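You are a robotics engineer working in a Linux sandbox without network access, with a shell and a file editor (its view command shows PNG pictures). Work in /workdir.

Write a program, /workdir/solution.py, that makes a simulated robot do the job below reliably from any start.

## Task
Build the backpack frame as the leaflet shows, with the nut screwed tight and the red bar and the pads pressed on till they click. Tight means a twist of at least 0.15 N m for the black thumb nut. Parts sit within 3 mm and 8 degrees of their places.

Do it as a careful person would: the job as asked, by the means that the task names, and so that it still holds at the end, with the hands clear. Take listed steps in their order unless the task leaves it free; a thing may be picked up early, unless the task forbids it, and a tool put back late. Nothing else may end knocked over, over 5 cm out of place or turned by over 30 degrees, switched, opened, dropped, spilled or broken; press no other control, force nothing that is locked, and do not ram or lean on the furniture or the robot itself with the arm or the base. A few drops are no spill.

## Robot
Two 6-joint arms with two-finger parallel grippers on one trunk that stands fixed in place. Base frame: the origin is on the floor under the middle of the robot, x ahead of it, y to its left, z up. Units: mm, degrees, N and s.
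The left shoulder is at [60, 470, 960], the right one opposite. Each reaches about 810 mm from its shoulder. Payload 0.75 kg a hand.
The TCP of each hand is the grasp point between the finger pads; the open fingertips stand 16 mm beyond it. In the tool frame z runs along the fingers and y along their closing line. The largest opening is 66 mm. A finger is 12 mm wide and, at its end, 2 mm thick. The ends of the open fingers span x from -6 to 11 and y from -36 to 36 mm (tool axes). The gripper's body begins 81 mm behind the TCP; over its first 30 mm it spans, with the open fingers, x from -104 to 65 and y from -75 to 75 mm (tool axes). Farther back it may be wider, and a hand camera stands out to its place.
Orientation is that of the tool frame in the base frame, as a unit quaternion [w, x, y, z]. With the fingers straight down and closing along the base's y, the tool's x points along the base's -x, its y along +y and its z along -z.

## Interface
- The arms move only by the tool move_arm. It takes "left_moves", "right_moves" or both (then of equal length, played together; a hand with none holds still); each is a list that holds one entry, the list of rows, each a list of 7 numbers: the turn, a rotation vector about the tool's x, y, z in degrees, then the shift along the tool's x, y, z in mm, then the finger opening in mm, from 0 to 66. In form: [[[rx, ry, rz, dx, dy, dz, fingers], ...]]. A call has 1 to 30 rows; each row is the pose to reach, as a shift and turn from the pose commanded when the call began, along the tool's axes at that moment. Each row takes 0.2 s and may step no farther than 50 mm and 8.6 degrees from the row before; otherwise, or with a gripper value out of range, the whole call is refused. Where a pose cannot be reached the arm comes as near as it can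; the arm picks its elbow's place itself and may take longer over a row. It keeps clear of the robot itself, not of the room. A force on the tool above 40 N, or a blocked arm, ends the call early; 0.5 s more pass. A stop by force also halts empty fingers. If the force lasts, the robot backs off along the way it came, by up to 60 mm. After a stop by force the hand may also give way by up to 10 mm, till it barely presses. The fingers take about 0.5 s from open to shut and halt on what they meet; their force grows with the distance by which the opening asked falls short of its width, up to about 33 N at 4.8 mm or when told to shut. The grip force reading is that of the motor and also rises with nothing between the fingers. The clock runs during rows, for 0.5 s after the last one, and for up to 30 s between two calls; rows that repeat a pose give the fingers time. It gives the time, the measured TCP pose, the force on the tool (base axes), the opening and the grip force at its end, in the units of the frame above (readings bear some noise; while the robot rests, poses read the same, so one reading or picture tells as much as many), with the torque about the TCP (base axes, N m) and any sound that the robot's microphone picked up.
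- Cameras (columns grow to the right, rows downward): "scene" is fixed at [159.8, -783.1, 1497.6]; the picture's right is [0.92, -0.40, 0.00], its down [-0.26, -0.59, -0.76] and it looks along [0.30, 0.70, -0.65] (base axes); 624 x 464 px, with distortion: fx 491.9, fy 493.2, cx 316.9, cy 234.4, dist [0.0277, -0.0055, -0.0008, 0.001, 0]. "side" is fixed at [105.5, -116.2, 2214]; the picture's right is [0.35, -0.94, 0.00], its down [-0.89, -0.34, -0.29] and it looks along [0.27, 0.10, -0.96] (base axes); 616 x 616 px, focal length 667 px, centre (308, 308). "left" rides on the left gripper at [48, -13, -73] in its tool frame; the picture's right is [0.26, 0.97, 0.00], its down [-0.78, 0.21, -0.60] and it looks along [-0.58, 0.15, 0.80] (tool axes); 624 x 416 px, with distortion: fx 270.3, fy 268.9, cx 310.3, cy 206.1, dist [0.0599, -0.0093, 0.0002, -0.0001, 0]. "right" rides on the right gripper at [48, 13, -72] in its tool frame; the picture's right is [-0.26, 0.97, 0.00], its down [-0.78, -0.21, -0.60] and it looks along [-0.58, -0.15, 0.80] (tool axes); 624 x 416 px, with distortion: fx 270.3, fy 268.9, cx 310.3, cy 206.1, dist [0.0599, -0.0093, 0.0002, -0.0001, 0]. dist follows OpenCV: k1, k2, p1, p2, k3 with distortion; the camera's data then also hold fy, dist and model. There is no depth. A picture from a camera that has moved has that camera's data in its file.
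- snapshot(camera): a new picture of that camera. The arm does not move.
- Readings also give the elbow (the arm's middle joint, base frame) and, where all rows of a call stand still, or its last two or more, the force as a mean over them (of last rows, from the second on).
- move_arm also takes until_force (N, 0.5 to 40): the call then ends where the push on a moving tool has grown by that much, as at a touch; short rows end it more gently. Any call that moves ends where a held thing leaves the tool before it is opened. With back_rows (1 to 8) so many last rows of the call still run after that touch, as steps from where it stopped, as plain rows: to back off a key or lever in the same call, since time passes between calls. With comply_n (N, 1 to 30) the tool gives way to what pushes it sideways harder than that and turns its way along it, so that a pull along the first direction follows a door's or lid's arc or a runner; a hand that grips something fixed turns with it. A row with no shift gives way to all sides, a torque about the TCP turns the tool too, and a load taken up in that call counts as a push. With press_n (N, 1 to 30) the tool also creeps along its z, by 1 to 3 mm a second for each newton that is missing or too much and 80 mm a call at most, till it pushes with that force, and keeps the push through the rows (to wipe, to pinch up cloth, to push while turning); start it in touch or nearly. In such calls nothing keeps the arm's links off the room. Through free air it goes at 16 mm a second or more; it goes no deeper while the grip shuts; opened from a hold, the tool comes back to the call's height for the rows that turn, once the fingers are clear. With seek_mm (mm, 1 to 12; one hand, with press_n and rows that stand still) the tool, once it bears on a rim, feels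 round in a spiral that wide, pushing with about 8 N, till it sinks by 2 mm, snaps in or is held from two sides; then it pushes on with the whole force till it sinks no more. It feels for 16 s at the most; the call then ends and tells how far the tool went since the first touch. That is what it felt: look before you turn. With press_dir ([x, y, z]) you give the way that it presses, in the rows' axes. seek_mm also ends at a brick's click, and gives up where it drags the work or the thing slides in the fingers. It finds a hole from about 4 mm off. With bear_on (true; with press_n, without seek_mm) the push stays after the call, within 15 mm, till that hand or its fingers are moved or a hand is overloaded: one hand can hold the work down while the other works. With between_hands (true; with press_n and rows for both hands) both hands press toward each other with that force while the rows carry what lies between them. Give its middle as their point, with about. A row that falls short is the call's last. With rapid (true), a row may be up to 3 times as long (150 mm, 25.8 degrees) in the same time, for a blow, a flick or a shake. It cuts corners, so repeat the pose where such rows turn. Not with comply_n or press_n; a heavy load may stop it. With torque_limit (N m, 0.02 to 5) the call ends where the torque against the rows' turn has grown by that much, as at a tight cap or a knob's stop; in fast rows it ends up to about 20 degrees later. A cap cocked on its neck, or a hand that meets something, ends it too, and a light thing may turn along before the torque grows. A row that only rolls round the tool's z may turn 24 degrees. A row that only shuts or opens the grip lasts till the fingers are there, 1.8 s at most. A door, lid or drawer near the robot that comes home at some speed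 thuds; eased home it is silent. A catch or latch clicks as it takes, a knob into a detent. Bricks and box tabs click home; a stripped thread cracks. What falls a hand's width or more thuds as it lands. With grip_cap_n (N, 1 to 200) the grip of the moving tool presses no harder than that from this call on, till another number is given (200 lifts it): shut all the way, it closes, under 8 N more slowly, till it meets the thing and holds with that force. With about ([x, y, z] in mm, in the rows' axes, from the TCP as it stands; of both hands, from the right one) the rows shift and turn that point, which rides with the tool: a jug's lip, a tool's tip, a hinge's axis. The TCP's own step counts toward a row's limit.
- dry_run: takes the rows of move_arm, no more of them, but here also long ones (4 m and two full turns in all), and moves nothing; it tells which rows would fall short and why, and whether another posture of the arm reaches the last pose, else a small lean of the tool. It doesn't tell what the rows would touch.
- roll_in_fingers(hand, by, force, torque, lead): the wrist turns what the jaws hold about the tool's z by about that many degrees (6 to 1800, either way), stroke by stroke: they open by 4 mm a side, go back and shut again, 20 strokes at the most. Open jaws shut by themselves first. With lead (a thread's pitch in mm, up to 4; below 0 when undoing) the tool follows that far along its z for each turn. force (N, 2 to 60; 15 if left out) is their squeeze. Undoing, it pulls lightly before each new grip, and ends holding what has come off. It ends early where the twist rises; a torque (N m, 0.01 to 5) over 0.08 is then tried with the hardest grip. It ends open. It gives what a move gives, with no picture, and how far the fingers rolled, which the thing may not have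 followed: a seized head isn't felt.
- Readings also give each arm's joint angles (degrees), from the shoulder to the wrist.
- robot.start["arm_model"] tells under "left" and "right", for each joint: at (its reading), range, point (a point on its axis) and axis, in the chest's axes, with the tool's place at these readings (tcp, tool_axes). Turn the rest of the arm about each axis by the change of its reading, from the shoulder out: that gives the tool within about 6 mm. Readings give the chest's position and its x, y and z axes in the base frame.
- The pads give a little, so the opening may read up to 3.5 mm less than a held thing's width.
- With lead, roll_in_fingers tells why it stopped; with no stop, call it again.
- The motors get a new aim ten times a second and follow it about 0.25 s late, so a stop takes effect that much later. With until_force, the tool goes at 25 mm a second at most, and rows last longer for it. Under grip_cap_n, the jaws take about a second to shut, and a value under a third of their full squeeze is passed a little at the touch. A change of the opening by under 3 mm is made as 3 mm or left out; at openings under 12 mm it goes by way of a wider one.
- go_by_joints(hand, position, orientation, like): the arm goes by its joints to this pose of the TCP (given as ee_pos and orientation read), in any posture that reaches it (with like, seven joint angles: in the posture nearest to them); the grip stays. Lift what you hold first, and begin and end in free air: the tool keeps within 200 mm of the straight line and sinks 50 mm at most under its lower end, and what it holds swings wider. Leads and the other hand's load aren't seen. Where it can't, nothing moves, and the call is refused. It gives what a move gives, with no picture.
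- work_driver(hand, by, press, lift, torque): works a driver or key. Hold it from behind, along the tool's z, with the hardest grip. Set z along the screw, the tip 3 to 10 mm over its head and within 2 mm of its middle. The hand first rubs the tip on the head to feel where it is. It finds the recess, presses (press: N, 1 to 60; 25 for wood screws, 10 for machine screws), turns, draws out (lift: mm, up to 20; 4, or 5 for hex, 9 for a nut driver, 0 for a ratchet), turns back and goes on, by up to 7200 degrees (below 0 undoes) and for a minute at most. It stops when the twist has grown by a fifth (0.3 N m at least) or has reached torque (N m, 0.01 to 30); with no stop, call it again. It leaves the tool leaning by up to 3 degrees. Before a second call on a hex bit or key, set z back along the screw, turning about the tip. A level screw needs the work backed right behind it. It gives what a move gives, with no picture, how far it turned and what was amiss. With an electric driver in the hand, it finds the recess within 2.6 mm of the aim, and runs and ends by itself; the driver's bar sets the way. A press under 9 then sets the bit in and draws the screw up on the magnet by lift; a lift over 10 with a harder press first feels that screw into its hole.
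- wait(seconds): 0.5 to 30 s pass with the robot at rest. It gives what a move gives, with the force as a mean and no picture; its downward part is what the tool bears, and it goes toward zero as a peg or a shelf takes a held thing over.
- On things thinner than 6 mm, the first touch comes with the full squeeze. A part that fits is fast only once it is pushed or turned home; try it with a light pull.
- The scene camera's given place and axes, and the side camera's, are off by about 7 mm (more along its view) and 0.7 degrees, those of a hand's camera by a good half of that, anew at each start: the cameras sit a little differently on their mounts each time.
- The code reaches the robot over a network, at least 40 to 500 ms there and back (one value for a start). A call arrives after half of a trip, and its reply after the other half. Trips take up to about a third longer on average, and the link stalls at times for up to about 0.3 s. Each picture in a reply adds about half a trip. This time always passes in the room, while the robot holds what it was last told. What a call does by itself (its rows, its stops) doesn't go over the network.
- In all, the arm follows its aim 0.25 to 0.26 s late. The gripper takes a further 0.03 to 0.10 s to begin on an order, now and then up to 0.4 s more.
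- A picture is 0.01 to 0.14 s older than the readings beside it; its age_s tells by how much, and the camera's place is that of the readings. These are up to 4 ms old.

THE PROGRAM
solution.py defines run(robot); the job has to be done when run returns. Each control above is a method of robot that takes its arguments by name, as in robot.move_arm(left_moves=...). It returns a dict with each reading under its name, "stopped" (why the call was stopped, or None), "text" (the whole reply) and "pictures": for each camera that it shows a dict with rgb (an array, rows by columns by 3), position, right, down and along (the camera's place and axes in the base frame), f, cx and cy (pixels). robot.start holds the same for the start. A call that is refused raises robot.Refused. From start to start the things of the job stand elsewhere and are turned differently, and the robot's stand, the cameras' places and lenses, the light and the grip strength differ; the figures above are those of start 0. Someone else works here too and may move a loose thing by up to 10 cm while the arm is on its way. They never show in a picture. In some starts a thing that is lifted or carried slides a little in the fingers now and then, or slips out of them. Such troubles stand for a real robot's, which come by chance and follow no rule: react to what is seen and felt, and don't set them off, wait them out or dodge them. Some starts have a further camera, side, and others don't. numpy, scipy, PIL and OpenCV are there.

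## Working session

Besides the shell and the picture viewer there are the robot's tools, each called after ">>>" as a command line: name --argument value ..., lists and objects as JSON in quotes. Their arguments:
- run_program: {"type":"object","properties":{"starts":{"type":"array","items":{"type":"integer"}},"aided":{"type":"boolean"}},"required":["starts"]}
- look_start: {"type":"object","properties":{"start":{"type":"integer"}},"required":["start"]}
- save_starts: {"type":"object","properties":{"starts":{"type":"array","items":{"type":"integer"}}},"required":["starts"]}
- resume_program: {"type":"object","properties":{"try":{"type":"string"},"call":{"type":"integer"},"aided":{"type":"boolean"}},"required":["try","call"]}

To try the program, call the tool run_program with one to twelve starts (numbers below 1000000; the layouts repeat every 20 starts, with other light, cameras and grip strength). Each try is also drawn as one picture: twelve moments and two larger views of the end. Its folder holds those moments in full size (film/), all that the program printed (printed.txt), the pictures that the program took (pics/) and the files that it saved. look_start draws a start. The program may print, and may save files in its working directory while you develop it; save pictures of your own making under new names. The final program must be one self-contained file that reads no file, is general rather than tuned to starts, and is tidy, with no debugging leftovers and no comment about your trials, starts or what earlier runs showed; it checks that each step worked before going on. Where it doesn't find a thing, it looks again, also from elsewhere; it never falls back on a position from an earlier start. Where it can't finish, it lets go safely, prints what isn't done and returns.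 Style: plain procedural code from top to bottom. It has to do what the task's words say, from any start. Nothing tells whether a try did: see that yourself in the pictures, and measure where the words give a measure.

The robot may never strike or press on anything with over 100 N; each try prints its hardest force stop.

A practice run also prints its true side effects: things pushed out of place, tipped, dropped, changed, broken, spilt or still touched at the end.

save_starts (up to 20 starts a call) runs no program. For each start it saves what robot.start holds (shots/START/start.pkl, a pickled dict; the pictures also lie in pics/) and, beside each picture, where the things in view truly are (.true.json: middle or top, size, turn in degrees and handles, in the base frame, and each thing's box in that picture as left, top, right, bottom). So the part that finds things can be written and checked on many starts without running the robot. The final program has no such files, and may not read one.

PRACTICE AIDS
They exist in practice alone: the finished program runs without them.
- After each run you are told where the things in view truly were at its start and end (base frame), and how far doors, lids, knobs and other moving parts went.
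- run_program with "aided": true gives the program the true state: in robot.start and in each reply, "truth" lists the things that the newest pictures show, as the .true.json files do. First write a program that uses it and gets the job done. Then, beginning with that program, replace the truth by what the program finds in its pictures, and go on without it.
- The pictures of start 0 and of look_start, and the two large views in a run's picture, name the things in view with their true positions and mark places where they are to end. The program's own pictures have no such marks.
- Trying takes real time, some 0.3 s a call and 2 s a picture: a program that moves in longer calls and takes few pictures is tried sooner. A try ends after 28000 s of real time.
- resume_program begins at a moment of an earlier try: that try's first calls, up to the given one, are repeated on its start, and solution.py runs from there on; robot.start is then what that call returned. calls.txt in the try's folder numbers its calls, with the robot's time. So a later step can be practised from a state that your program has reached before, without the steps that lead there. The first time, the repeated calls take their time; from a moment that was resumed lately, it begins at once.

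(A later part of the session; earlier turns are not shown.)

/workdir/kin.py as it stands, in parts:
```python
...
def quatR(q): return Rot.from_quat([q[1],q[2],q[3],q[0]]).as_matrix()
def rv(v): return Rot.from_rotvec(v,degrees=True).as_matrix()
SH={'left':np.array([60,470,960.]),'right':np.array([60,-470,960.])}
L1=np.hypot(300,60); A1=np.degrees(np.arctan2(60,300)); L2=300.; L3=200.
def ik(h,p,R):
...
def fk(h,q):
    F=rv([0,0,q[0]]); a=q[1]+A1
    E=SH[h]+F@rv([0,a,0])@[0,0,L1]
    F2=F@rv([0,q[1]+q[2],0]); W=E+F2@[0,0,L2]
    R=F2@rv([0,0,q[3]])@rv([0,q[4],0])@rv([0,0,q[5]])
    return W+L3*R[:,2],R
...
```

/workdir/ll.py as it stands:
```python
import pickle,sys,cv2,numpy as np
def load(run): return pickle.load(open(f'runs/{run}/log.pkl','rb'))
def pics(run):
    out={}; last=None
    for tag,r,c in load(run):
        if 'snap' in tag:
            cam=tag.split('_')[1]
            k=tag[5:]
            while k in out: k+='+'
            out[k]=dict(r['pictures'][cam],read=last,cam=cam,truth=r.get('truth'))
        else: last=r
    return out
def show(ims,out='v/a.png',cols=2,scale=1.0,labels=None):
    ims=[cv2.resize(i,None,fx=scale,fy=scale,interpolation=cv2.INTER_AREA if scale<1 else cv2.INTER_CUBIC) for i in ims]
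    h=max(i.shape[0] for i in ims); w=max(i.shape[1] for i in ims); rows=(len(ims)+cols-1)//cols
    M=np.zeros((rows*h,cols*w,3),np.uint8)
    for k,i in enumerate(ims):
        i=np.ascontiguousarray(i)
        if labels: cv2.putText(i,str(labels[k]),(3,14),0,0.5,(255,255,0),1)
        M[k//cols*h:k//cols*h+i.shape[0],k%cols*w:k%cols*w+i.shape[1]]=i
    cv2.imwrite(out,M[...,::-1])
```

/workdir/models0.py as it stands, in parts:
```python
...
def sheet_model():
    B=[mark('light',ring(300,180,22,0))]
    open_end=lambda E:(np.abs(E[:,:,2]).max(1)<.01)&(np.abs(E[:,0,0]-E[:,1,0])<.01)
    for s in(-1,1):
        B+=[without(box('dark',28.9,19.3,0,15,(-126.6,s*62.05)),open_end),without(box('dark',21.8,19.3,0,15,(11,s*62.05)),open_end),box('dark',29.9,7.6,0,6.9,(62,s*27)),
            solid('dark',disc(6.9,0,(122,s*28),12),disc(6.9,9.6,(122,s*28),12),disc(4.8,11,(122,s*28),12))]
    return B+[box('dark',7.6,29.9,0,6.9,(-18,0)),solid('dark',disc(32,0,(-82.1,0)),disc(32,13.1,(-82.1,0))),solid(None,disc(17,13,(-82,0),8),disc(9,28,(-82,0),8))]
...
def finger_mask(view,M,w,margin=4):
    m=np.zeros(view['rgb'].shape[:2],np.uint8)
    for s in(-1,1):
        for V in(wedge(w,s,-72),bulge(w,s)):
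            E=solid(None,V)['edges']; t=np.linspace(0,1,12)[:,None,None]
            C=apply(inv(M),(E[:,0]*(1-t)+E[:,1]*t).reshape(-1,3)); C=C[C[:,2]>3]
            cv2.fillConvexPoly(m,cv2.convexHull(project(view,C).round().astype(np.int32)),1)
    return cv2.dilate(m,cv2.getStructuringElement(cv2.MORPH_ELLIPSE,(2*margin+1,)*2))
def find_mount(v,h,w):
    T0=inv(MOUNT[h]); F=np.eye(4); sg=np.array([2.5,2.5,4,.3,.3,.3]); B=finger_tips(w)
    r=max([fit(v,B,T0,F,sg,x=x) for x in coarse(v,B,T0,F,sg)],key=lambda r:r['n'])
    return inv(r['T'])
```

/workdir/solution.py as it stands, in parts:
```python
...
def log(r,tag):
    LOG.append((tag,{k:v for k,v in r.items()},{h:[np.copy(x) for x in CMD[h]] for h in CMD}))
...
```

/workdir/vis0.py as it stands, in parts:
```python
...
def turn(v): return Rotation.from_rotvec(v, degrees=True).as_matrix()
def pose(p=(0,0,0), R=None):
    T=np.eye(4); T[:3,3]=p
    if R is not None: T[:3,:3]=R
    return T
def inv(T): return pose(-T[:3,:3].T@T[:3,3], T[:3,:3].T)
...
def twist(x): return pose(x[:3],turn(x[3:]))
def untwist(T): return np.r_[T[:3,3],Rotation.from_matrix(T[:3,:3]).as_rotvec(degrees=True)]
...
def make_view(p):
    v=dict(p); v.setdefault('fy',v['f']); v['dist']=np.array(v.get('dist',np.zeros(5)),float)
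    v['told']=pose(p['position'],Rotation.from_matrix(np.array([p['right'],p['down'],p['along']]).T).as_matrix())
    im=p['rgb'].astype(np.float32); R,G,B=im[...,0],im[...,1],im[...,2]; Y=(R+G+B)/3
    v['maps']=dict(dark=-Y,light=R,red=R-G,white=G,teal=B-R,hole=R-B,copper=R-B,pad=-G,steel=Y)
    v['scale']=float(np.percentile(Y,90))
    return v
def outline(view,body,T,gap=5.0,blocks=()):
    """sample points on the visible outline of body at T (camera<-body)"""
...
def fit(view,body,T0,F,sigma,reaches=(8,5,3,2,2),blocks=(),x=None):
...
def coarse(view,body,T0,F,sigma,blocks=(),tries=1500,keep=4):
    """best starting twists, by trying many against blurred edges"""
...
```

View /workdir/v/a.png

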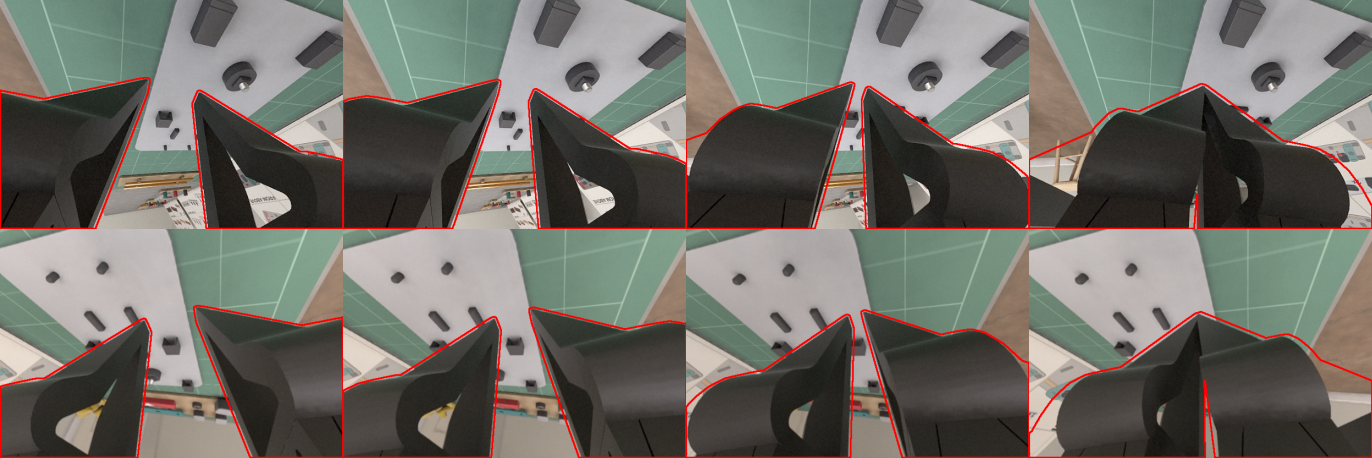

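```bash
cd /workdir; sed -i 's/^BUL=.*/BUL=dict(cx=13.5,cz=-52.5,r=15.,ya=14.,yb=26.)/' models0.py; cat > cal_kin.py <<'E'
from models0 import *
from ll import *
from kin import *
np.set_printoptions(suppress=True,linewidth=170,precision=2,floatmode='fixed')
B=sheet_model(); out={}
for run,(X,Y) in (('005_start2',(470,30)),('005_start3',(520,30)),('005_start6',(520,80))):
    P=pics(run); Ts=pose([X,Y,743],turn([0,0,-90]))
    for h in('left','right'):
        M=find_mount(make_view(P[f'{h}_f66']),h,66); D=[]
        for k,p in P.items():
            if not k.startswith(h): continue
            v=make_view(p); r=v['read']; v['mask']=finger_mask(v,M,r[h+'_gripper_width'])
            tool=pose(r[h+'_ee_pos'],quatR(r[h+'_orientation'])); T0=inv(tool@M)@Ts; F=inv(M); sg=np.array([8,8,8,2.5,2.5,2.5])
            rs=[q for q in [fit(v,B,T0,F,sg*2,x=x) for x in coarse(v,B,T0,F,sg)] if q]
            if not rs: print(k,'none'); continue
            q=max(rs,key=lambda r:r['n'])
            if q['share']<.8: print(run,k,q['share'],q['n']); continue
            D.append(dict(k=k,tool=tool,told=v['told'],true=Ts@inv(q['T'])@inv(M),H=q['H'],f=r[h+'_force'],q=np.array(r[h+'_joint angles']),x=q['x']))
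        out[run,h]=(M,D); print(run,h,len(D),np.mean([d['x'] for d in D],0),np.median([np.sqrt(np.diag(np.linalg.inv(d['H'])))*.3 for d in D],0))
pickle.dump(out,open('kin.pkl','wb'))
E
python3 cal_kin.py; cat > t.py <<'E'
from models0 import *
from kin import *
import pickle
from scipy.optimize import least_squares
np.set_printoptions(suppress=True,linewidth=170,precision=2,floatmode='fixed')
K=pickle.load(open('kin.pkl','rb'))
def torques(h,q):
    p,R=fk(h,q); F=rv([0,0,q[0]]); E=SH[h]+F@rv([0,q[1]+A1,0])@[0,0,L1]; F2=F@rv([0,q[1]+q[2],0]); W=E+F2@[0,0,L2]
    hand=W+R@[-5,0,70]; ms=[((SH[h]+E)/2,.8),((E+W)/2,.8),(hand,.9)]
    ax=[(SH[h],F[:,1],0),(E,F[:,1],1),(W,F2[:,2],2),(W,(F2@rv([0,0,q[3]]))[:,1],2)]
    return np.array([0]+[sum(np.cross(c-o,[0,0,-9.81*m])@a for c,m in ms[i:])/1000 for o,a,i in ax]+[0])
for name,use in(('offsets',[]),('offsets+gauge',['g']),('+flex',['g','flex']),('+flex+len',['g','flex','len']),('+flex+len+tilt',['g','flex','len','tilt'])):
    tot=[]
    for (run,h),(M,D) in K.items():
        for d in D: d['qr']=ik(h,d['tool'][:3,3],d['tool'][:3,:3]); d['tau']=torques(h,d['qr'])
        def res(x,raw=False):
            out=[]
            for d in D:
                p,R=fk(h,d['qr']+x[:6]+x[12:18]*d['tau']); C=pose(x[18:21],turn(x[21:24]))@pose(p-SH[h],R)@twist(x[6:12]); C[:3,3]+=SH[h]
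                e=untwist(inv(C)@d['true'])
                cov=np.linalg.inv(d['H'])*.1+np.diag([.5,.5,.5,.1,.1,.1])**2
                out.append(e if raw else np.linalg.solve(np.linalg.cholesky(cov),e))
            if raw: return np.array(out)
            s=lambda k,v: v if k in use else 1e-4
            return np.r_[np.concatenate(out),x[:6]/3,x[6:9]/s('g',2),x[9:12]/s('g',.4),x[12:18]/s('flex',1),x[18:21]/s('len',3),x[21:]/s('tilt',.5)]
        s=least_squares(res,np.zeros(24)); e=res(s.x,True); tot.append(e)
        if len(use) in(2,4): print(run[-1],h[0],s.x[:6],s.x[6:12],s.x[13:17],s.x[18:] if len(use)>2 else '')
    print(name,np.vstack(tot).std(0))
E
python3 t.py
```

```text
005_start2 left 22 [3.74 1.65 0.33 0.92 1.81 1.13] [0.09 0.18 0.14 0.05 0.04 0.02]
005_start2 right 22 [ 2.46 -1.43 -0.57 -0.76  0.18  1.41] [0.12 0.16 0.23 0.05 0.04 0.03]
005_start3 left 22 [-1.18 -1.04  1.23 -0.31  2.57  2.59] [0.06 0.11 0.09 0.04 0.03 0.02]
005_start3 right 22 [ 3.64 -2.40 -0.77 -1.32  0.23  3.20] [0.08 0.12 0.15 0.04 0.03 0.03]
005_start6 left 22 [ 2.52  0.58 -0.15  1.21  0.44 -4.33] [0.08 0.10 0.12 0.04 0.03 0.02]
005_start6 right 22 [-3.22  2.37  1.39  2.63  0.74 -3.70] [0.07 0.09 0.14 0.04 0.03 0.02]
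offsets [1.02 0.97 0.67 0.12 0.13 0.09]
offsets+gauge [0.61 0.69 0.58 0.09 0.11 0.07]
2 l [-0.12 -1.04 -0.03 -0.92 -1.64 -0.67] [ 2.05 -3.08  3.97 -0.05 -0.11 -0.01] [0.04 0.13 0.23 0.43] 
2 r [ 0.59 -0.12  0.20 -1.17 -1.12 -0.08] [-0.14  0.69  0.33 -0.12  0.24 -0.00] [-0.01  0.06  0.22 -0.36] 
3 l [ 1.27 -0.76  0.42 -4.02 -1.89  1.15] [ 2.01 -1.35 -0.21 -0.31  0.05  0.02] [ 0.03  0.18 -0.38  0.29] 
3 r [ 0.89 -0.30 -0.48 -1.64 -1.09 -1.33] [ 0.44  1.44  1.86 -0.00  0.03 -0.02] [ 0.00  0.22  0.16 -0.10] 
6 l [-0.45 -0.79  0.94  0.52 -1.82  3.49] [ 0.34 -1.84  2.04  0.21  0.04  0.06] [ 0.02 -0.02  0.02 -0.63] 
6 r [-1.46  0.50 -0.77  3.57  0.39  0.45] [ 0.14 -0.03 -0.14 -0.20 -0.15  0.01] [-0.09  0.28 -0.84  0.12] 
+flex [0.51 0.63 0.58 0.09 0.10 0.07]
+flex+len [0.29 0.30 0.31 0.07 0.08 0.07]
2 l [ 0.32 -0.35 -0.45 -1.01 -1.59 -0.17] [ 0.24 -0.26  0.06  0.11  0.01 -0.00] [ 0.01  0.00 -0.13 -0.09] [-7.56  0.35 -3.50  0.09  0.14  0.01]
2 r [ 0.38 -0.24  0.17 -1.17 -0.99 -0.27] [-0.12  0.13 -0.71 -0.12  0.19 -0.00] [-0.00  0.01 -0.09 -0.32] [-1.95  0.99 -1.08 -0.15  0.18  0.01]
3 l [ 1.25  0.55  0.01 -4.26 -1.50  1.16] [ 0.11 -0.23  0.13 -0.00  0.19  0.02] [ 0.00 -0.03 -0.21 -0.14] [-5.42  4.01 -1.65 -0.04 -0.71  0.03]
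3 r [ 0.59  0.07 -0.88 -1.56 -0.90 -1.64] [-0.22  0.37  0.64 -0.03 -0.02 -0.03] [-0.02  0.15 -0.06 -0.04] [-4.07  0.19 -0.75 -0.23  0.18  0.02]
6 l [-0.16 -0.69  0.43  0.50 -1.54  3.79] [ 0.29 -0.25 -0.24  0.15  0.01  0.07] [ 0.00 -0.08 -0.56 -0.72] [-4.26 -1.12 -1.60  0.21  0.45 -0.00]
6 r [-1.16 -0.06 -0.47  3.34  0.59  0.77] [-0.01  0.61 -0.34 -0.10 -0.09  0.01] [-0.05  0.19 -0.67  0.02] [ 2.50 -2.04 -2.01  0.15  0.24 -0.03]
+flex+len+tilt [0.24 0.24 0.23 0.06 0.06 0.06]
```

```bash
cd /workdir; cat > t.py <<'E'
from kin import *
from ll import *
np.set_printoptions(suppress=True,linewidth=170,precision=2,floatmode='fixed')
def geom(h,q):
    p,R=fk(h,q); F=rv([0,0,q[0]]); E=SH[h]+F@rv([0,q[1]+A1,0])@[0,0,L1]; F2=F@rv([0,q[1]+q[2],0]); W=E+F2@[0,0,L2]
    O=[SH[h],SH[h],E,W,W,W]; A=[F[:,2],F[:,1],F[:,1],F2[:,2],(F2@rv([0,0,q[3]]))[:,1],R[:,2]]
    ms=[((SH[h]+E)/2,.8),((E+W)/2,.8),(W+R@[-5,0,70],.9)]
    tau=np.array([sum(np.cross(c-o,[0,0,-9.81*m])@a for c,m in ms[i:])/1000 for o,a,i in zip(O,A,(0,0,1,2,2,2))])
    J=np.array([np.r_[np.cross(a,p-o)/1000,a] for o,a in zip(O,A)]).T
    return tau,J
for run in('005_start2','005_start3','005_start6'):
  L=load(run)
  for h in('left','right'):
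    prev=None; D=[]; S=[]
    for i,(tag,r,c) in enumerate(L[2:]):
        if 'snap' in tag: continue
        qc=ik(h,c[h][0],c[h][1]); qr=ik(h,r[h+'_ee_pos'],quatR(r[h+'_orientation'])); tau,J=geom(h,qr)
        if prev is not None and np.abs(qc-prev[0]).max()>1e-3:
            p0,R0=fk(h,prev[0]); # direction at the end of the wrist-linear path
            w=(c[h][0]-200*c[h][1][:,2])*.9+.1*(p0-200*R0[:,2]); Rm=c[h][1]@rv(.1*Rot.from_matrix(c[h][1].T@R0).as_rotvec(degrees=True))
            d=(qc-ik(h,w+200*Rm[:,2],Rm))*10
            D.append(np.r_[qr-qc,np.where((np.abs(d)>3)&(np.sign(d)==np.sign(qr-prev[1])),np.sign(d),0),tau]); S.append(np.r_[qr-qc,J.T@np.r_[r[h+'_force'],r[h+'_wrist_torque']],tau])
        prev=(qc,qr)
    D=np.array(D); S=np.array(S); o=[]; o2=[]
    for j in range(6):
        m=D[:,6+j]!=0; s=D[m,6+j]; t=D[m,12+j]
        A=np.c_[t,s,s*abs(t)] if j in(1,) else np.c_[t,s] if j in(2,3,4) else s[:,None]
        x=np.linalg.lstsq(A,D[m,j],rcond=None)[0]; o.append(f"{x if j!=1 else (x*10)}~{np.std(D[m,j]-A@x):.2f}")
        A=np.c_[np.radians(S[:,j]),S[:,12+j]] if j in(1,2,3,4) else np.radians(S[:,j:j+1]); x=np.linalg.lstsq(A,S[:,6+j],rcond=None)[0]; o2.append(f"{x}~{np.std(S[:,6+j]-A@x):.2f}")
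    print(run[-1],h[0],*o); print('   K',*o2)
print(D[:16,12:].min(0),D[:16,12:].max(0))
E
python3 t.py
```

```text
2 l [-0.05]~0.14 [ 1.26 -2.16 -0.78]~0.28 [ 0.20 -0.55]~0.37 [ 1.88 -0.22]~0.24 [-0.44 -0.29]~0.25 [-0.25]~0.27
   K [23.25]~0.26 [23.66 -0.02]~0.99 [198.43  -0.55]~1.10 [3.42 0.58]~0.09 [-130.97   -1.66]~1.10 [1.38]~0.03
2 r [-0.03]~0.09 [ 1.33 -0.81 -1.07]~0.14 [ 0.17 -0.56]~0.34 [ 0.76 -0.20]~0.13 [-0.40 -0.31]~0.30 [-0.23]~0.22
   K [15.96]~0.26 [21.25 -0.03]~0.87 [168.62  -0.38]~1.00 [4.79 0.01]~0.09 [-110.09   -1.23]~0.92 [0.89]~0.03
3 l [-0.01]~0.15 [ 1.46 -1.25 -1.11]~0.24 [ 0.13 -0.69]~0.33 [ 3.14 -0.13]~0.22 [-0.14 -0.33]~0.32 [-0.24]~0.20
   K [26.80]~0.29 [28.74 -0.04]~0.95 [166.83  -0.29]~1.14 [10.21 -1.30]~0.10 [-112.21    2.23]~1.00 [-0.49]~0.03
3 r [-0.10]~0.17 [ 1.43 -3.64 -0.73]~0.28 [ 0.15 -0.60]~0.50 [ 1.25 -0.17]~0.15 [-0.02 -0.28]~0.31 [-0.25]~0.26
   K [1.78]~0.26 [31.42 -0.04]~1.00 [168.23  -0.29]~1.14 [4.33 1.08]~0.08 [-129.88    0.84]~1.04 [1.16]~0.03
6 l [-0.02]~0.17 [ 1.43  0.66 -1.14]~0.16 [ 0.14 -0.48]~0.26 [ 0.91 -0.20]~0.21 [ 0.43 -0.24]~0.21 [-0.14]~0.21
   K [39.39]~0.27 [37.07 -0.06]~0.96 [181.76  -0.20]~1.04 [12.60 -0.22]~0.10 [-119.09    4.00]~0.91 [1.09]~0.03
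6 r [-0.05]~0.13 [ 1.38  3.49 -1.62]~0.23 [ 0.22 -0.79]~0.50 [ 0.25 -0.27]~0.17 [-0.31 -0.52]~0.31 [-0.25]~0.22
   K [14.74]~0.28 [18.15 -0.01]~0.95 [161.90  -0.49]~1.07 [11.73 -0.26]~0.09 [-93.05  -2.62]~1.06 [-2.03]~0.03
[ 0.00  6.49  3.13 -0.05  0.03 -0.01] [0.00 9.93 4.06 0.10 0.25 0.01]
```

```bash
cd /workdir; cat > src/10_geometry.py <<'E'
"""Builds the backpack frame: two stays, the red bar, the hip plate, the nut and three pads.

The hand cameras find every part by fitting its outline.  The frame sheet doubles as the
target on which both arms are calibrated, and it is slid to wherever the arm at work reaches it.
Units are mm, degrees and N; poses are 4 x 4 matrices.
"""
import cv2
import numpy as np
from scipy.spatial import ConvexHull
from scipy.spatial.transform import Rotation

UP = np.array([0.0, 0.0, 1.0])
FINGERS_DOWN = np.diag([-1.0, 1.0, -1.0])
HANDS = ("left", "right")


class Trouble(Exception):
    """A step that cannot be finished."""


# ---------------------------------------------------------------- poses

def turn(v):
    return cv2.Rodrigues(np.radians(np.asarray(v, float)))[0]


def turn_of(R):
    return Rotation.from_matrix(R).as_rotvec(degrees=True)


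def pose(p=(0, 0, 0), R=None):
    T = np.eye(4)
    T[:3, 3] = p
    if R is not None:
        T[:3, :3] = R
    return T


def flat(x, y, z, yaw):
    return pose((x, y, z), turn((0, 0, yaw)))


def inv(T):
    return pose(-T[:3, :3].T @ T[:3, 3], T[:3, :3].T)


def apply(T, P):
    return np.asarray(P, float) @ T[:3, :3].T + T[:3, 3]


def twist(x):
    return pose(x[:3], turn(x[3:]))


def untwist(T):
    return np.r_[T[:3, 3], turn_of(T[:3, :3])]


def raised(T, height):
    return pose(height * UP) @ T


def wrap(angle, period=360):
    return (angle + period / 2) % period - period / 2


def heading(v):
    return np.degrees(np.arctan2(v[1], v[0]))


def yaw_of(T):
    return heading(T[:3, 0])


def tilt_of(T):
    return np.degrees(np.arccos(np.clip(T[2, 2], -1, 1)))


def levelled(T):
    return flat(*T[:3, 3], yaw_of(T))


def hand_pose(p, yaw, lean=0.0, toward=None):
    """Fingers down at p, the camera looking toward yaw, the fingers swung out by lean."""
    a = np.radians(yaw if toward is None else toward)
    return pose(p, turn(lean * np.array([np.sin(a), -np.cos(a), 0])) @ turn((0, 0, yaw)) @ FINGERS_DOWN)


def lean_and_yaw(T):
    """A hand's orientation as a level rotation vector after a turn about the vertical."""
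    axis = np.cross(-UP, T[:3, 2])
    size = np.linalg.norm(axis)
    lean = axis / max(size, 1e-9) * np.degrees(np.arctan2(size, -T[2, 2]))
    return lean, heading((turn(-lean) @ T[:3, :3] @ FINGERS_DOWN)[:, 0])

E
cat > src/20_arms.py <<'E'

# ---------------------------------------------------------------- the arms' model

UPPER_ARM, FOREARM, HAND_LENGTH = 305.9, 300.0, 200.0
SHOULDER_END = 80.3      # the upper arm's farthest swing from the vertical
ARM = {}                 # per hand: what was commanded, what is read, the camera's mount, the load
WORLD = {}               # the calibration and where the things are

# The calibration vector holds, for each arm, the joints' offsets and sag, the shift and tilt of
# its foot and the error of its camera's mount; then the sheet's x, y, z and yaw.
ARM_SPREAD = np.r_[1.5, 1, 1, 2.5, 2, 2.5, 0, .05, .12, .5, .5, 0, 4, 3, 2, .3, .4, 0, .3, .3, .3, .25, .25, .2]
SHEET_AT = slice(48, 52)


def arm_slice(hand):
    return slice(0, 24) if hand == "left" else slice(24, 48)


def links(hand, q):
    """Points and axes of the six joints, and the tool's pose, for the joint angles q."""
    shoulder = ARM[hand]["shoulder"]
    waist = turn((0, 0, q[0]))
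    elbow = shoulder + UPPER_ARM * (waist @ turn((0, q[1], 0)))[:, 2]
    forearm = waist @ turn((0, q[1] + q[2], 0))
    wrist = elbow + FOREARM * forearm[:, 2]
    rolled = forearm @ turn((0, 0, q[3]))
    R = rolled @ turn((0, q[4], 0)) @ turn((0, 0, q[5]))
    points = np.array([shoulder, shoulder, elbow, wrist, wrist, wrist])
    axes = np.array([UP, waist[:, 1], waist[:, 1], forearm[:, 2], rolled[:, 1], R[:, 2]])
    return points, axes, pose(wrist + HAND_LENGTH * R[:, 2], R)


def forward(hand, q):
    return links(hand, q)[2]


def joints(hand, T):
    """Joint angles for a tool pose; out of reach, those of the stretched arm."""
    w = T[:3, 3] - HAND_LENGTH * T[:3, 2] - ARM[hand]["shoulder"]
    c = np.clip((w @ w - UPPER_ARM ** 2 - FOREARM ** 2) / (2 * UPPER_ARM * FOREARM), -1, 1)
    bend = np.degrees(np.arccos(c))
    swing = heading((w[2], np.hypot(w[0], w[1]))) - heading((UPPER_ARM + FOREARM * c, FOREARM * np.sqrt(1 - c * c)))
    M = (turn((0, 0, heading(w))) @ turn((0, swing + bend, 0))).T @ T[:3, :3]
    return np.array([heading(w), swing, bend, heading(M[:, 2]), np.degrees(np.arccos(np.clip(M[2, 2], -1, 1))),
                     heading((-M[2, 0], M[2, 1]))])


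def weight_torques(hand, q):
    points, axes, T = links(hand, q)
    masses = (((points[1] + points[2]) / 2, 0.8), ((points[2] + points[3]) / 2, 0.8), (apply(T, (-5, 0, -130)), 0.9))
    moments = np.array([[(c[1] * m, -c[0] * m, m) for c, m in masses[first:]] + [(0, 0, 0)] * first
                        for first in (0, 0, 1, 2, 2, 2)]).sum(1)
    about = moments[:, :2] - moments[:, 2:] * np.c_[points[:, 1], -points[:, 0]]
    return -0.00981 * (about * axes[:, :2]).sum(1)


def true_pose(hand, q, calibration=None):
    """Where the tool truly is when its joints read q."""
    c = (WORLD["x"] if calibration is None else calibration)[arm_slice(hand)]
    foot = pose(ARM[hand]["shoulder"])
    return foot @ twist(c[12:18]) @ inv(foot) @ forward(hand, q + c[:6] + c[6:12] * weight_torques(hand, q))


def joints_for(hand, T):
    """What the joints read when the tool truly is at T."""
    c = WORLD["x"][arm_slice(hand)]
    foot = pose(ARM[hand]["shoulder"])
    q = joints(hand, foot @ inv(twist(c[12:18])) @ inv(foot) @ T) - c[:6]
    q -= c[6:12] * weight_torques(hand, q)
    q[5] = wrap(q[5])
    return q


def mount(hand, calibration=None):
    c = (WORLD["x"] if calibration is None else calibration)[arm_slice(hand)]
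    return twist(c[18:]) @ ARM[hand]["mount"]


def tool(hand):
    return true_pose(hand, ARM[hand]["read"])


def sheet_pose(calibration=None):
    return flat(*(WORLD["x"] if calibration is None else calibration)[SHEET_AT])


def slack(hand, T):
    """Degrees that the tightest joint has to spare at T; below zero the pose is not to be used."""
    q = joints_for(hand, T)
    return min(SHOULDER_END - 2 - q[1], (q[2] - 14) / 2, (150 - q[2]) / 2, (q[4] - 15) / 2, (120 - q[4]) / 2,
               (168 - abs(q[5])) / 2, (80 - abs(q[3])) / 2)


# ---------------------------------------------------------------- moving

def quaternion_pose(p, q):
    return pose(p, Rotation.from_quat([q[1], q[2], q[3], q[0]]).as_matrix())


def note(reply):
    """Keeps a reply's readings."""
    for hand in HANDS:
        arm = ARM[hand]
        arm["read"] = joints(hand, quaternion_pose(reply[hand + "_ee_pos"], reply[hand + "_orientation"]))
        arm["width"] = reply[hand + "_gripper_width"]
        arm["force"] = np.array(reply[hand + "_force"])
    return reply


def trail(hand, q, way):
    """How far joints that came from the direction way (+1 or -1) rest from their command."""
    load = weight_torques(hand, q)
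    sag = np.array([0, 0.14, 0.17, 1.0, 0, 0]) * load
    friction = np.array([0.15, 0.03 + 0.1 * abs(load[1]), 0.5, 0.18, 0.27, 0.22])
    trim = ARM[hand]["trim"]
    return sag + trim[0] - way * np.maximum(friction + trim[1], 0.02)


def send(robot, hand, commands, opening=None, rest=0, **options):
    """Runs the arm through joint commands; returns the last reply."""
    arm = ARM[hand]
    if opening is not None:
        arm["opening"] = float(opening)
    commands = list(commands) + [commands[-1]] * rest
    for first in range(0, len(commands), 30):
        part = commands[first:first + 30]
        start = inv(forward(hand, arm["command"]))
        steps = [untwist(start @ forward(hand, q)) for q in part]
        rows = [[*map(float, s[3:]), *map(float, s[:3]), arm["opening"]] for s in steps]
        reply = note(robot.move_arm(**{hand + "_moves": [rows]}, **options))
        arm["command"] = part[-1]
        if reply["stopped"] or "out of reach" in reply["text"]:
            arm["lost"] = True
            break
    return reply


def anchor(robot, hand):
    """Gives the arm an absolute command where it stands, so that its command is known again."""
    arm = ARM[hand]
    q = within_limits(arm["read"] - trail(hand, arm["read"], np.zeros(6)))
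    T = forward(hand, q)
    x, y, z, w = Rotation.from_matrix(T[:3, :3]).as_quat()
    note(robot.go_by_joints(hand=hand, position=T[:3, 3].tolist(), orientation=[w, x, y, z]))
    arm.update(command=q, way=np.zeros(6), lost=False)


def within_limits(q):
    return np.clip(q, (-170, -80, 7, -170, 3, -173), (170, SHOULDER_END, 165, 170, 124, 173))


def path(hand, goal, step):
    """Joint angles on the way to the true pose goal: the wrist goes straight, the yaw the way the joint allows."""
    start, q0, q1 = tool(hand), ARM[hand]["read"], joints_for(hand, goal)
    (lean0, yaw0), (lean1, yaw1) = lean_and_yaw(start), lean_and_yaw(goal)
    expected = (q1[0] - q0[0]) - (q1[5] - q0[5])
    spin = expected + wrap(yaw1 - yaw0 - expected)
    wrist0, wrist1 = (T[:3, 3] - HAND_LENGTH * T[:3, 2] for T in (start, goal))
    span = max(np.linalg.norm(goal[:3, 3] - start[:3, 3]), np.linalg.norm(wrist1 - wrist0))
    count = int(max(span / step, (abs(spin) + np.linalg.norm(lean1 - lean0)) / min(6, step / 2))) + 1
    out = []
    for t in np.arange(1, count + 1) / count:
        R = turn(lean0 + t * (lean1 - lean0)) @ turn((0, 0, yaw0 + t * spin)) @ FINGERS_DOWN
        p = wrist0 + t * (wrist1 - wrist0) + HAND_LENGTH * R[:, 2]
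        p[2] = start[2, 3] + t * (goal[2, 3] - start[2, 3])
        out.append(joints_for(hand, pose(p, R)))
    return out


def move(robot, hand, goal, step=25.0, opening=None, learn=True):
    """One stroke to the true pose goal, with each joint's sag and friction allowed for."""
    arm = ARM[hand]
    if arm["lost"]:
        anchor(robot, hand)
    route = path(hand, goal, step)
    begin, way = arm["read"], arm["way"].copy()
    behind = begin - arm["command"]
    extreme, commands = begin.copy(), []
    for q in route:
        going = np.abs(q - extreme) > 0.04
        turned = going & (np.sign(q - extreme) != way)
        way = np.where(going, np.sign(q - extreme), way)
        extreme = np.where(going, q, extreme)
        keep = 0 if not learn else np.clip(1 - np.abs(q - begin) / 6, 0, 1) * (way == arm["way"])
        behind = np.where(turned, trail(hand, begin, way), behind)
        commands.append(within_limits(q - trail(hand, q, way) - keep * (behind - trail(hand, begin, way))))
    reply = send(robot, hand, commands, opening, rest=1)
    if learn and not arm["lost"]:
        moved = (way * (arm["read"] - begin) > 0.15)
        miss = np.clip(arm["read"] - arm["command"] - trail(hand, arm["read"], way), -0.5, 0.5) * moved
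        arm["trim"] += 0.15 * np.array([miss, -way * miss])
    arm["way"] = way
    return reply


def miss_of(hand, goal, point=(0, 0, 0)):
    """How far a point of the tool is from where it should be, sideways and in height, and the turn in degrees."""
    now = tool(hand)
    d = apply(now, point) - apply(goal, point)
    return np.hypot(d[0], d[1]), d[2], np.linalg.norm(turn_of(now[:3, :3] @ goal[:3, :3].T))


def settle(robot, hand, goal, side=0.6, height=1.0, angle=0.6, step=25.0, point=(0, 0, 0), strokes=6):
    """Moves to goal and corrects by the readings till the tool is within the tolerances."""
    for _ in range(strokes):
        move(robot, hand, goal, step)
        off = miss_of(hand, goal, point)
        if off[0] < side and abs(off[1]) < height and off[2] < angle:
            return True
    return False


def set_fingers(robot, hand, opening, **options):
    arm = ARM[hand]
    if arm["lost"]:
        anchor(robot, hand)
    send(robot, hand, [arm["command"]], opening, rest=1, **options)
    return arm["width"]

E
cat > dev_start.py <<'E'

import pickle
def dev_init(robot):
    WORLD['x']=np.zeros(52)
    for hand in HANDS:
        ARM[hand]=dict(shoulder=np.array(robot.start['chest position']).round()+robot.start['arm_model'][hand]['point'][1],trim=np.zeros((2,6)),opening=66.,lost=True,way=np.zeros(6))
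    note(robot.start)
E
cat src/10_geometry.py src/20_arms.py dev_start.py > solution.py; cat >> solution.py <<'E'
def run(robot):
    np.set_printoptions(suppress=True,linewidth=170,precision=2,floatmode='fixed')
    dev_init(robot); rng=np.random.default_rng(1); log=[]
    h='left'; t0=tool(h); anchor(robot,h); print('anchor',untwist(inv(t0)@tool(h)))
    for i in range(8):
        while True:
            G=hand_pose([rng.uniform(350,480),rng.uniform(0,250),rng.uniform(830,860)],rng.uniform(-120,60),rng.uniform(0,25))
            if 0<slack(h,G)<15: break
        for name,g,n in(('far',G,4),('down',raised(G,-20),2),('d4',raised(G,-24),1),('d4',raised(G,-28),1),('side',pose([*rng.normal(size=2)*1.5,0])@raised(G,-28),3),('d4',raised(G,-33),1)):
            o=[]
            for k in range(n):
                b=ARM[h]['read'].copy(); move(robot,h,g,25 if name=='far' else 8); o.append(np.array(miss_of(h,g))); log.append((name,k,b,joints_for(h,g),ARM[h]['command'].copy(),ARM[h]['read'].copy(),ARM[h]['way'].copy()))
            print(name,*o)
        print('  trim',*ARM[h]['trim'])
    pickle.dump(log,open('log.pkl','wb'))
    # stiffness and what a stop leaves behind
    G=hand_pose([520,110,790],-40,0); move(robot,h,raised(G,60),opening=0); G=hand_pose([350,60,790],-40,0);move(robot,h,raised(G,60)); settle(robot,h,G)
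    for d in range(10,120,10):
        r=send(robot,h,[joints_for(h,raised(G,-d))],rest=2); print(d,tool(h)[:3,3],ARM[h]['force'],ARM[h]['command']-ARM[h]['read'],r['stopped'])
        if ARM[h]['lost']: print(r['text']); break
    r=note(robot.move_arm(left_moves=[[[0,0,0,0,0,0,0]]*3])); print(tool(h)[:3,3],ARM[h]['force'])
    anchor(robot,h); print(tool(h)[:3,3],ARM[h]['force'])
    move(robot,h,raised(G,60)); print(miss_of(h,raised(G,60)))
E
```

```text
(no output)
```

>>> run_program --starts '[3]'

```text
start 3: the program ran to its end; ended at 140 s after 113 calls; force stops 1, the hardest at 42 N; side effects: none; picture: runs/006_start3/film.png
truly, at the start (base frame, mm): frame stay middle [594.0, -354.0, 761.0], turned 97.0 degrees; frame stay middle [601.0, -413.0, 761.0], turned 97.0 degrees; teal hip plate middle [598.0, 373.0, 758.0], turned -89.0 degrees; red top bar middle [605.0, 288.0, 756.0], turned -89.0 degrees; black thumb nut middle [496.0, 251.0, 754.0], turned 126.0 degrees; shoulder pad middle [466.0, 373.0, 757.0], turned -89.0 degrees; shoulder pad middle [403.0, 372.0, 757.0], turned -89.0 degrees; lumbar pad middle [420.0, 277.0, 759.0], turned 1.0 degrees; pad board middle [539.0, 327.0, 748.0], turned -89.0 degrees; backpack frame sheet middle [520.0, 30.0, 755.0], turned -90.0 degrees
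truly, at the end (base frame, mm): frame stay middle [594.0, -354.0, 761.0], turned 97.0 degrees; frame stay middle [601.0, -413.0, 761.0], turned 97.0 degrees; teal hip plate middle [598.0, 373.0, 758.0], turned -89.0 degrees; red top bar middle [605.0, 288.0, 756.0], turned -89.0 degrees; black thumb nut middle [496.0, 251.0, 754.0], turned 126.0 degrees; shoulder pad middle [466.0, 373.0, 757.0], turned -89.0 degrees; shoulder pad middle [403.0, 372.0, 757.0], turned -89.0 degrees; lumbar pad middle [420.0, 277.0, 759.0], turned 1.0 degrees; backpack frame sheet middle [520.0, 30.0, 755.0], turned -90.0 degrees; pad board middle [539.0, 327.0, 748.0], turned -89.0 degrees; leaflet middle [788.0, -50.0, 873.0], turned -99.0 degrees
-0.22 -0.13 -0.22]
far [ 0.88 -0.05  0.30] [0.16 1.15 0.16] [0.51 1.55 0.19] [ 0.51 -1.65  0.28]
down [ 0.40 -1.35  0.50] [ 0.56 -2.45  0.20]
d4 [0.39 1.45 0.25]
d4 [0.71 0.45 0.44]
side [ 0.87 -1.85  0.35] [2.07 1.15 0.32] [2.45 2.55 0.17]
d4 [ 2.28 -2.65  0.08]
  trim [-0.03  0.09 -0.36  0.15  0.15  0.03] [-0.05 -0.07 -0.29 -0.14 -0.19 -0.17]
far [ 0.97 -0.80  0.53] [ 1.08 -0.00  0.52] [0.30 0.60 0.10] [0.75 0.80 0.20]
down [0.90 1.10 0.24] [ 0.65 -1.50  0.10]
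d4 [0.77 0.10 0.20]
d4 [ 1.09 -0.70  0.30]
side [ 0.62 -0.50  0.20] [0.41 0.20 0.20] [0.49 0.30 0.20]
d4 [ 0.53 -0.10  0.34]
  trim [-0.03  0.02 -0.26  0.17  0.15 -0.09] [-0.04  0.03 -0.27 -0.20 -0.18 -0.34]
10 [349.10  61.80 778.00] [ 0.90 -1.70  3.00] [-0.00 -0.16 -0.13 -0.10 -0.18 -0.08] None
20 [348.60  63.00 767.60] [ 0.50 -1.20  2.50] [-0.03 -0.00 -0.55 -0.10  0.07 -0.11] None
30 [348.60  62.80 758.20] [-0.80 -1.70  2.30] [-0.02  0.03 -0.48 -0.11 -0.03 -0.09] None
40 [348.20  62.60 756.90] [-6.60  9.70 21.20] [ 0.03  1.05 -0.53 -0.11 -0.99 -0.04] None
50 [348.30  60.90 757.10] [ 1.80 -2.90 -0.50] [ 0.07  2.24 -0.60  0.08 -1.74 -0.10] stopped in row 3 (left hand): the force on the tool passed its limit at 42 N (the readings are from after the stop); the commanded pose is now the measured one
t: 136.3
left_ee_pos: [348.3, 60.9, 757.1]
left_orientation: [-0.001, 0.343, 0.939, 0.0]
left_force: [1.8, -2.9, -0.5]
left_mean force: [-11.11, 16.74, 32.58]
left_wrist_torque: [0.01, 0.1, 0.01]
left_gripper_width: 0.0
left_gripper_force: 0.0
left_joint angles: [54.8, 45.3, 0.0, 79.7, 0.0, 55.2, 14.7]
left_elbow: [207.0, 261.0, 1128.9]
right_ee_pos: [285.2, -37.8, 1053.6]
right_orientation: [-0.004, -0.003, 1.0, -0.01]
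right_force: [0.7, 0.7, 0.3]
right_mean force: [0.52, 0.22, 0.02]
right_wrist_torque: [0.02, 0.03, 0.02]
right_gripper_width: 66.1
right_gripper_force: 0.0
right_joint angles: [62.5, 29.0, 0.0, 49.4, 0.0, 102.8, 62.1]
right_elbow: [150.9, -295.1, 1193.0]
left joints allow a turn about the tool's z of: [190.0, -160.0]
chest position: [-0.2, -0.0, 960.1]
chest axes: [[1.0, 0.0, 0.0], [0.0, 1.0, 0.0], [0.0, 0.0, 1.0]]
stops so far: 1, the hardest at 42 N
stopped in row 3 (left hand): the force on the tool passed its limit at 42 N (the readings are from after the stop); the commanded pose is now the measured one
[348.50  61.30 757.10] [ 1.00 -2.20 -0.50]
[348.50  61.30 757.10] [-0.20  0.40 -1.80]
(np.float64(1.2999999999999545), np.float64(-0.8999999999999773), np.float64(0.17535273129043272))
```

```bash
cd /workdir; head -60 runs/$(ls runs | tail -1)/printed.txt
```

```text
anchor [0.00 0.00 0.00 0.00 0.00 0.00]
far [0.68 1.34 0.20] [0.78 0.24 0.20] [ 1.09 -0.66  0.32] [ 0.49 -0.26  0.12]
down [ 0.56 -1.66  0.18] [1.53 0.84 0.37]
d4 [ 0.78 -0.66  0.25]
d4 [ 0.96 -1.56  0.12]
side [ 2.37 -0.36  0.12] [0.96 0.74 0.30] [0.92 1.44 0.20]
d4 [ 0.35 -0.76  0.17]
  trim [-0.05  0.16 -0.25  0.09 -0.07 -0.03] [-0.02  0.03 -0.16 -0.05 -0.07 -0.08]
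far [0.50 1.33 0.11] [0.87 0.83 0.25] [ 0.39 -0.07  0.08] [ 1.18 -0.67  0.41]
down [0.53 0.33 0.24] [ 0.87 -1.17  0.18]
d4 [ 1.27 -0.47  0.47]
d4 [ 1.52 -2.27  0.45]
side [1.41 1.13 0.33] [0.67 0.53 0.24] [ 0.26 -0.67  0.19]
d4 [0.94 1.53 0.29]
  trim [-0.03  0.11 -0.22  0.14 -0.00 -0.08] [-0.03  0.01 -0.18 -0.19 -0.12 -0.24]
far [ 0.22 -0.56  0.15] [ 0.18 -0.56  0.15] [0.09 0.84 0.34] [0.86 1.34 0.27]
down [0.28 0.04 0.24] [ 0.14 -0.26  0.17]
d4 [ 0.76 -3.26  0.32]
d4 [ 1.62 -2.56  0.30]
side [1.36 2.84 0.16] [0.73 1.24 0.18] [0.84 0.64 0.22]
d4 [1.38 4.74 0.85]
  trim [-0.03  0.21 -0.52  0.11  0.17 -0.08] [-0.03 -0.10 -0.02 -0.17 -0.10 -0.23]
far [ 1.51 -2.25  0.69] [0.93 1.15 0.52] [1.10 1.45 0.42] [0.31 0.65 0.17]
down [ 3.28 -1.55  0.86] [ 2.28 -2.15  0.32]
d4 [0.35 0.25 0.20]
d4 [ 2.18 -2.75  0.42]
side [ 1.24 -0.45  0.21] [ 0.75 -0.15  0.27] [ 0.67 -0.05  0.33]
d4 [ 3.17 -2.65  0.36]
  trim [ 0.00  0.12 -0.23  0.01  0.00 -0.05] [-0.00  0.04 -0.14 -0.04 -0.18 -0.18]
far [1.10 0.41 0.40] [0.61 0.71 0.30] [1.17 0.41 0.31] [0.45 2.31 0.26]
down [0.38 0.01 0.33] [ 0.92 -0.19  0.39]
d4 [0.30 0.71 0.22]
d4 [0.47 0.41 0.11]
side [ 0.80 -0.89  0.28] [ 1.25 -0.39  0.23] [0.69 0.41 0.34]
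d4 [2.95 1.51 0.42]
  trim [-0.01  0.05 -0.20  0.00  0.06  0.15] [-0.02 -0.02 -0.10 -0.11 -0.03 -0.07]
far [ 0.69 -0.96  0.06] [0.45 0.04 0.11] [1.51 0.64 0.52] [0.19 0.24 0.55]
down [1.44 0.04 0.39] [ 0.97 -1.36  0.31]
d4 [0.82 1.04 0.52]
d4 [ 0.72 -0.06  0.15]
side [1.24 1.74 0.21] [0.82 0.44 0.06] [ 0.57 -0.36  0.24]
d4 [ 1.24 -0.56  0.28]
  trim [-0.01  0.02 -0.16  0.09  0.01  0.00] [-0.04  0.05 -0.17 -0.22 -0.13 -0.22]
far [ 0.88 -0.05  0.30] [0.16 1.15 0.16] [0.51 1.55 0.19] [ 0.51 -1.65  0.28]
down [ 0.40 -1.35  0.50] [ 0.56 -2.45  0.20]
d4 [0.39 1.45 0.25]
d4 [0.71 0.45 0.44]
side [ 0.87 -1.85  0.35] [2.07 1.15 0.32] [2.45 2.55 0.17]
d4 [ 2.28 -2.65  0.08]
  trim [-0.03  0.09 -0.36  0.15  0.15  0.03] [-0.05 -0.07 -0.29 -0.14 -0.19 -0.17]
far [ 0.97 -0.80  0.53] [ 1.08 -0.00  0.52] [0.30 0.60 0.10] [0.75 0.80 0.20]
down [0.90 1.10 0.24] [ 0.65 -1.50  0.10]
d4 [0.77 0.10 0.20]
d4 [ 1.09 -0.70  0.30]
side [ 0.62 -0.50  0.20] [0.41 0.20 0.20] [0.49 0.30 0.20]
d4 [ 0.53 -0.10  0.34]
  trim [-0.03  0.02 -0.26  0.17  0.15 -0.09] [-0.04  0.03 -0.27 -0.20 -0.18 -0.34]
10 [349.10  61.80 778.00] [ 0.90 -1.70  3.00] [-0.00 -0.16 -0.13 -0.10 -0.18 -0.08] None
20 [348.60  63.00 767.60] [ 0.50 -1.20  2.50] [-0.03 -0.00 -0.55 -0.10  0.07 -0.11] None
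30 [348.60  62.80 758.20] [-0.80 -1.70  2.30] [-0.02  0.03 -0.48 -0.11 -0.03 -0.09] None
```

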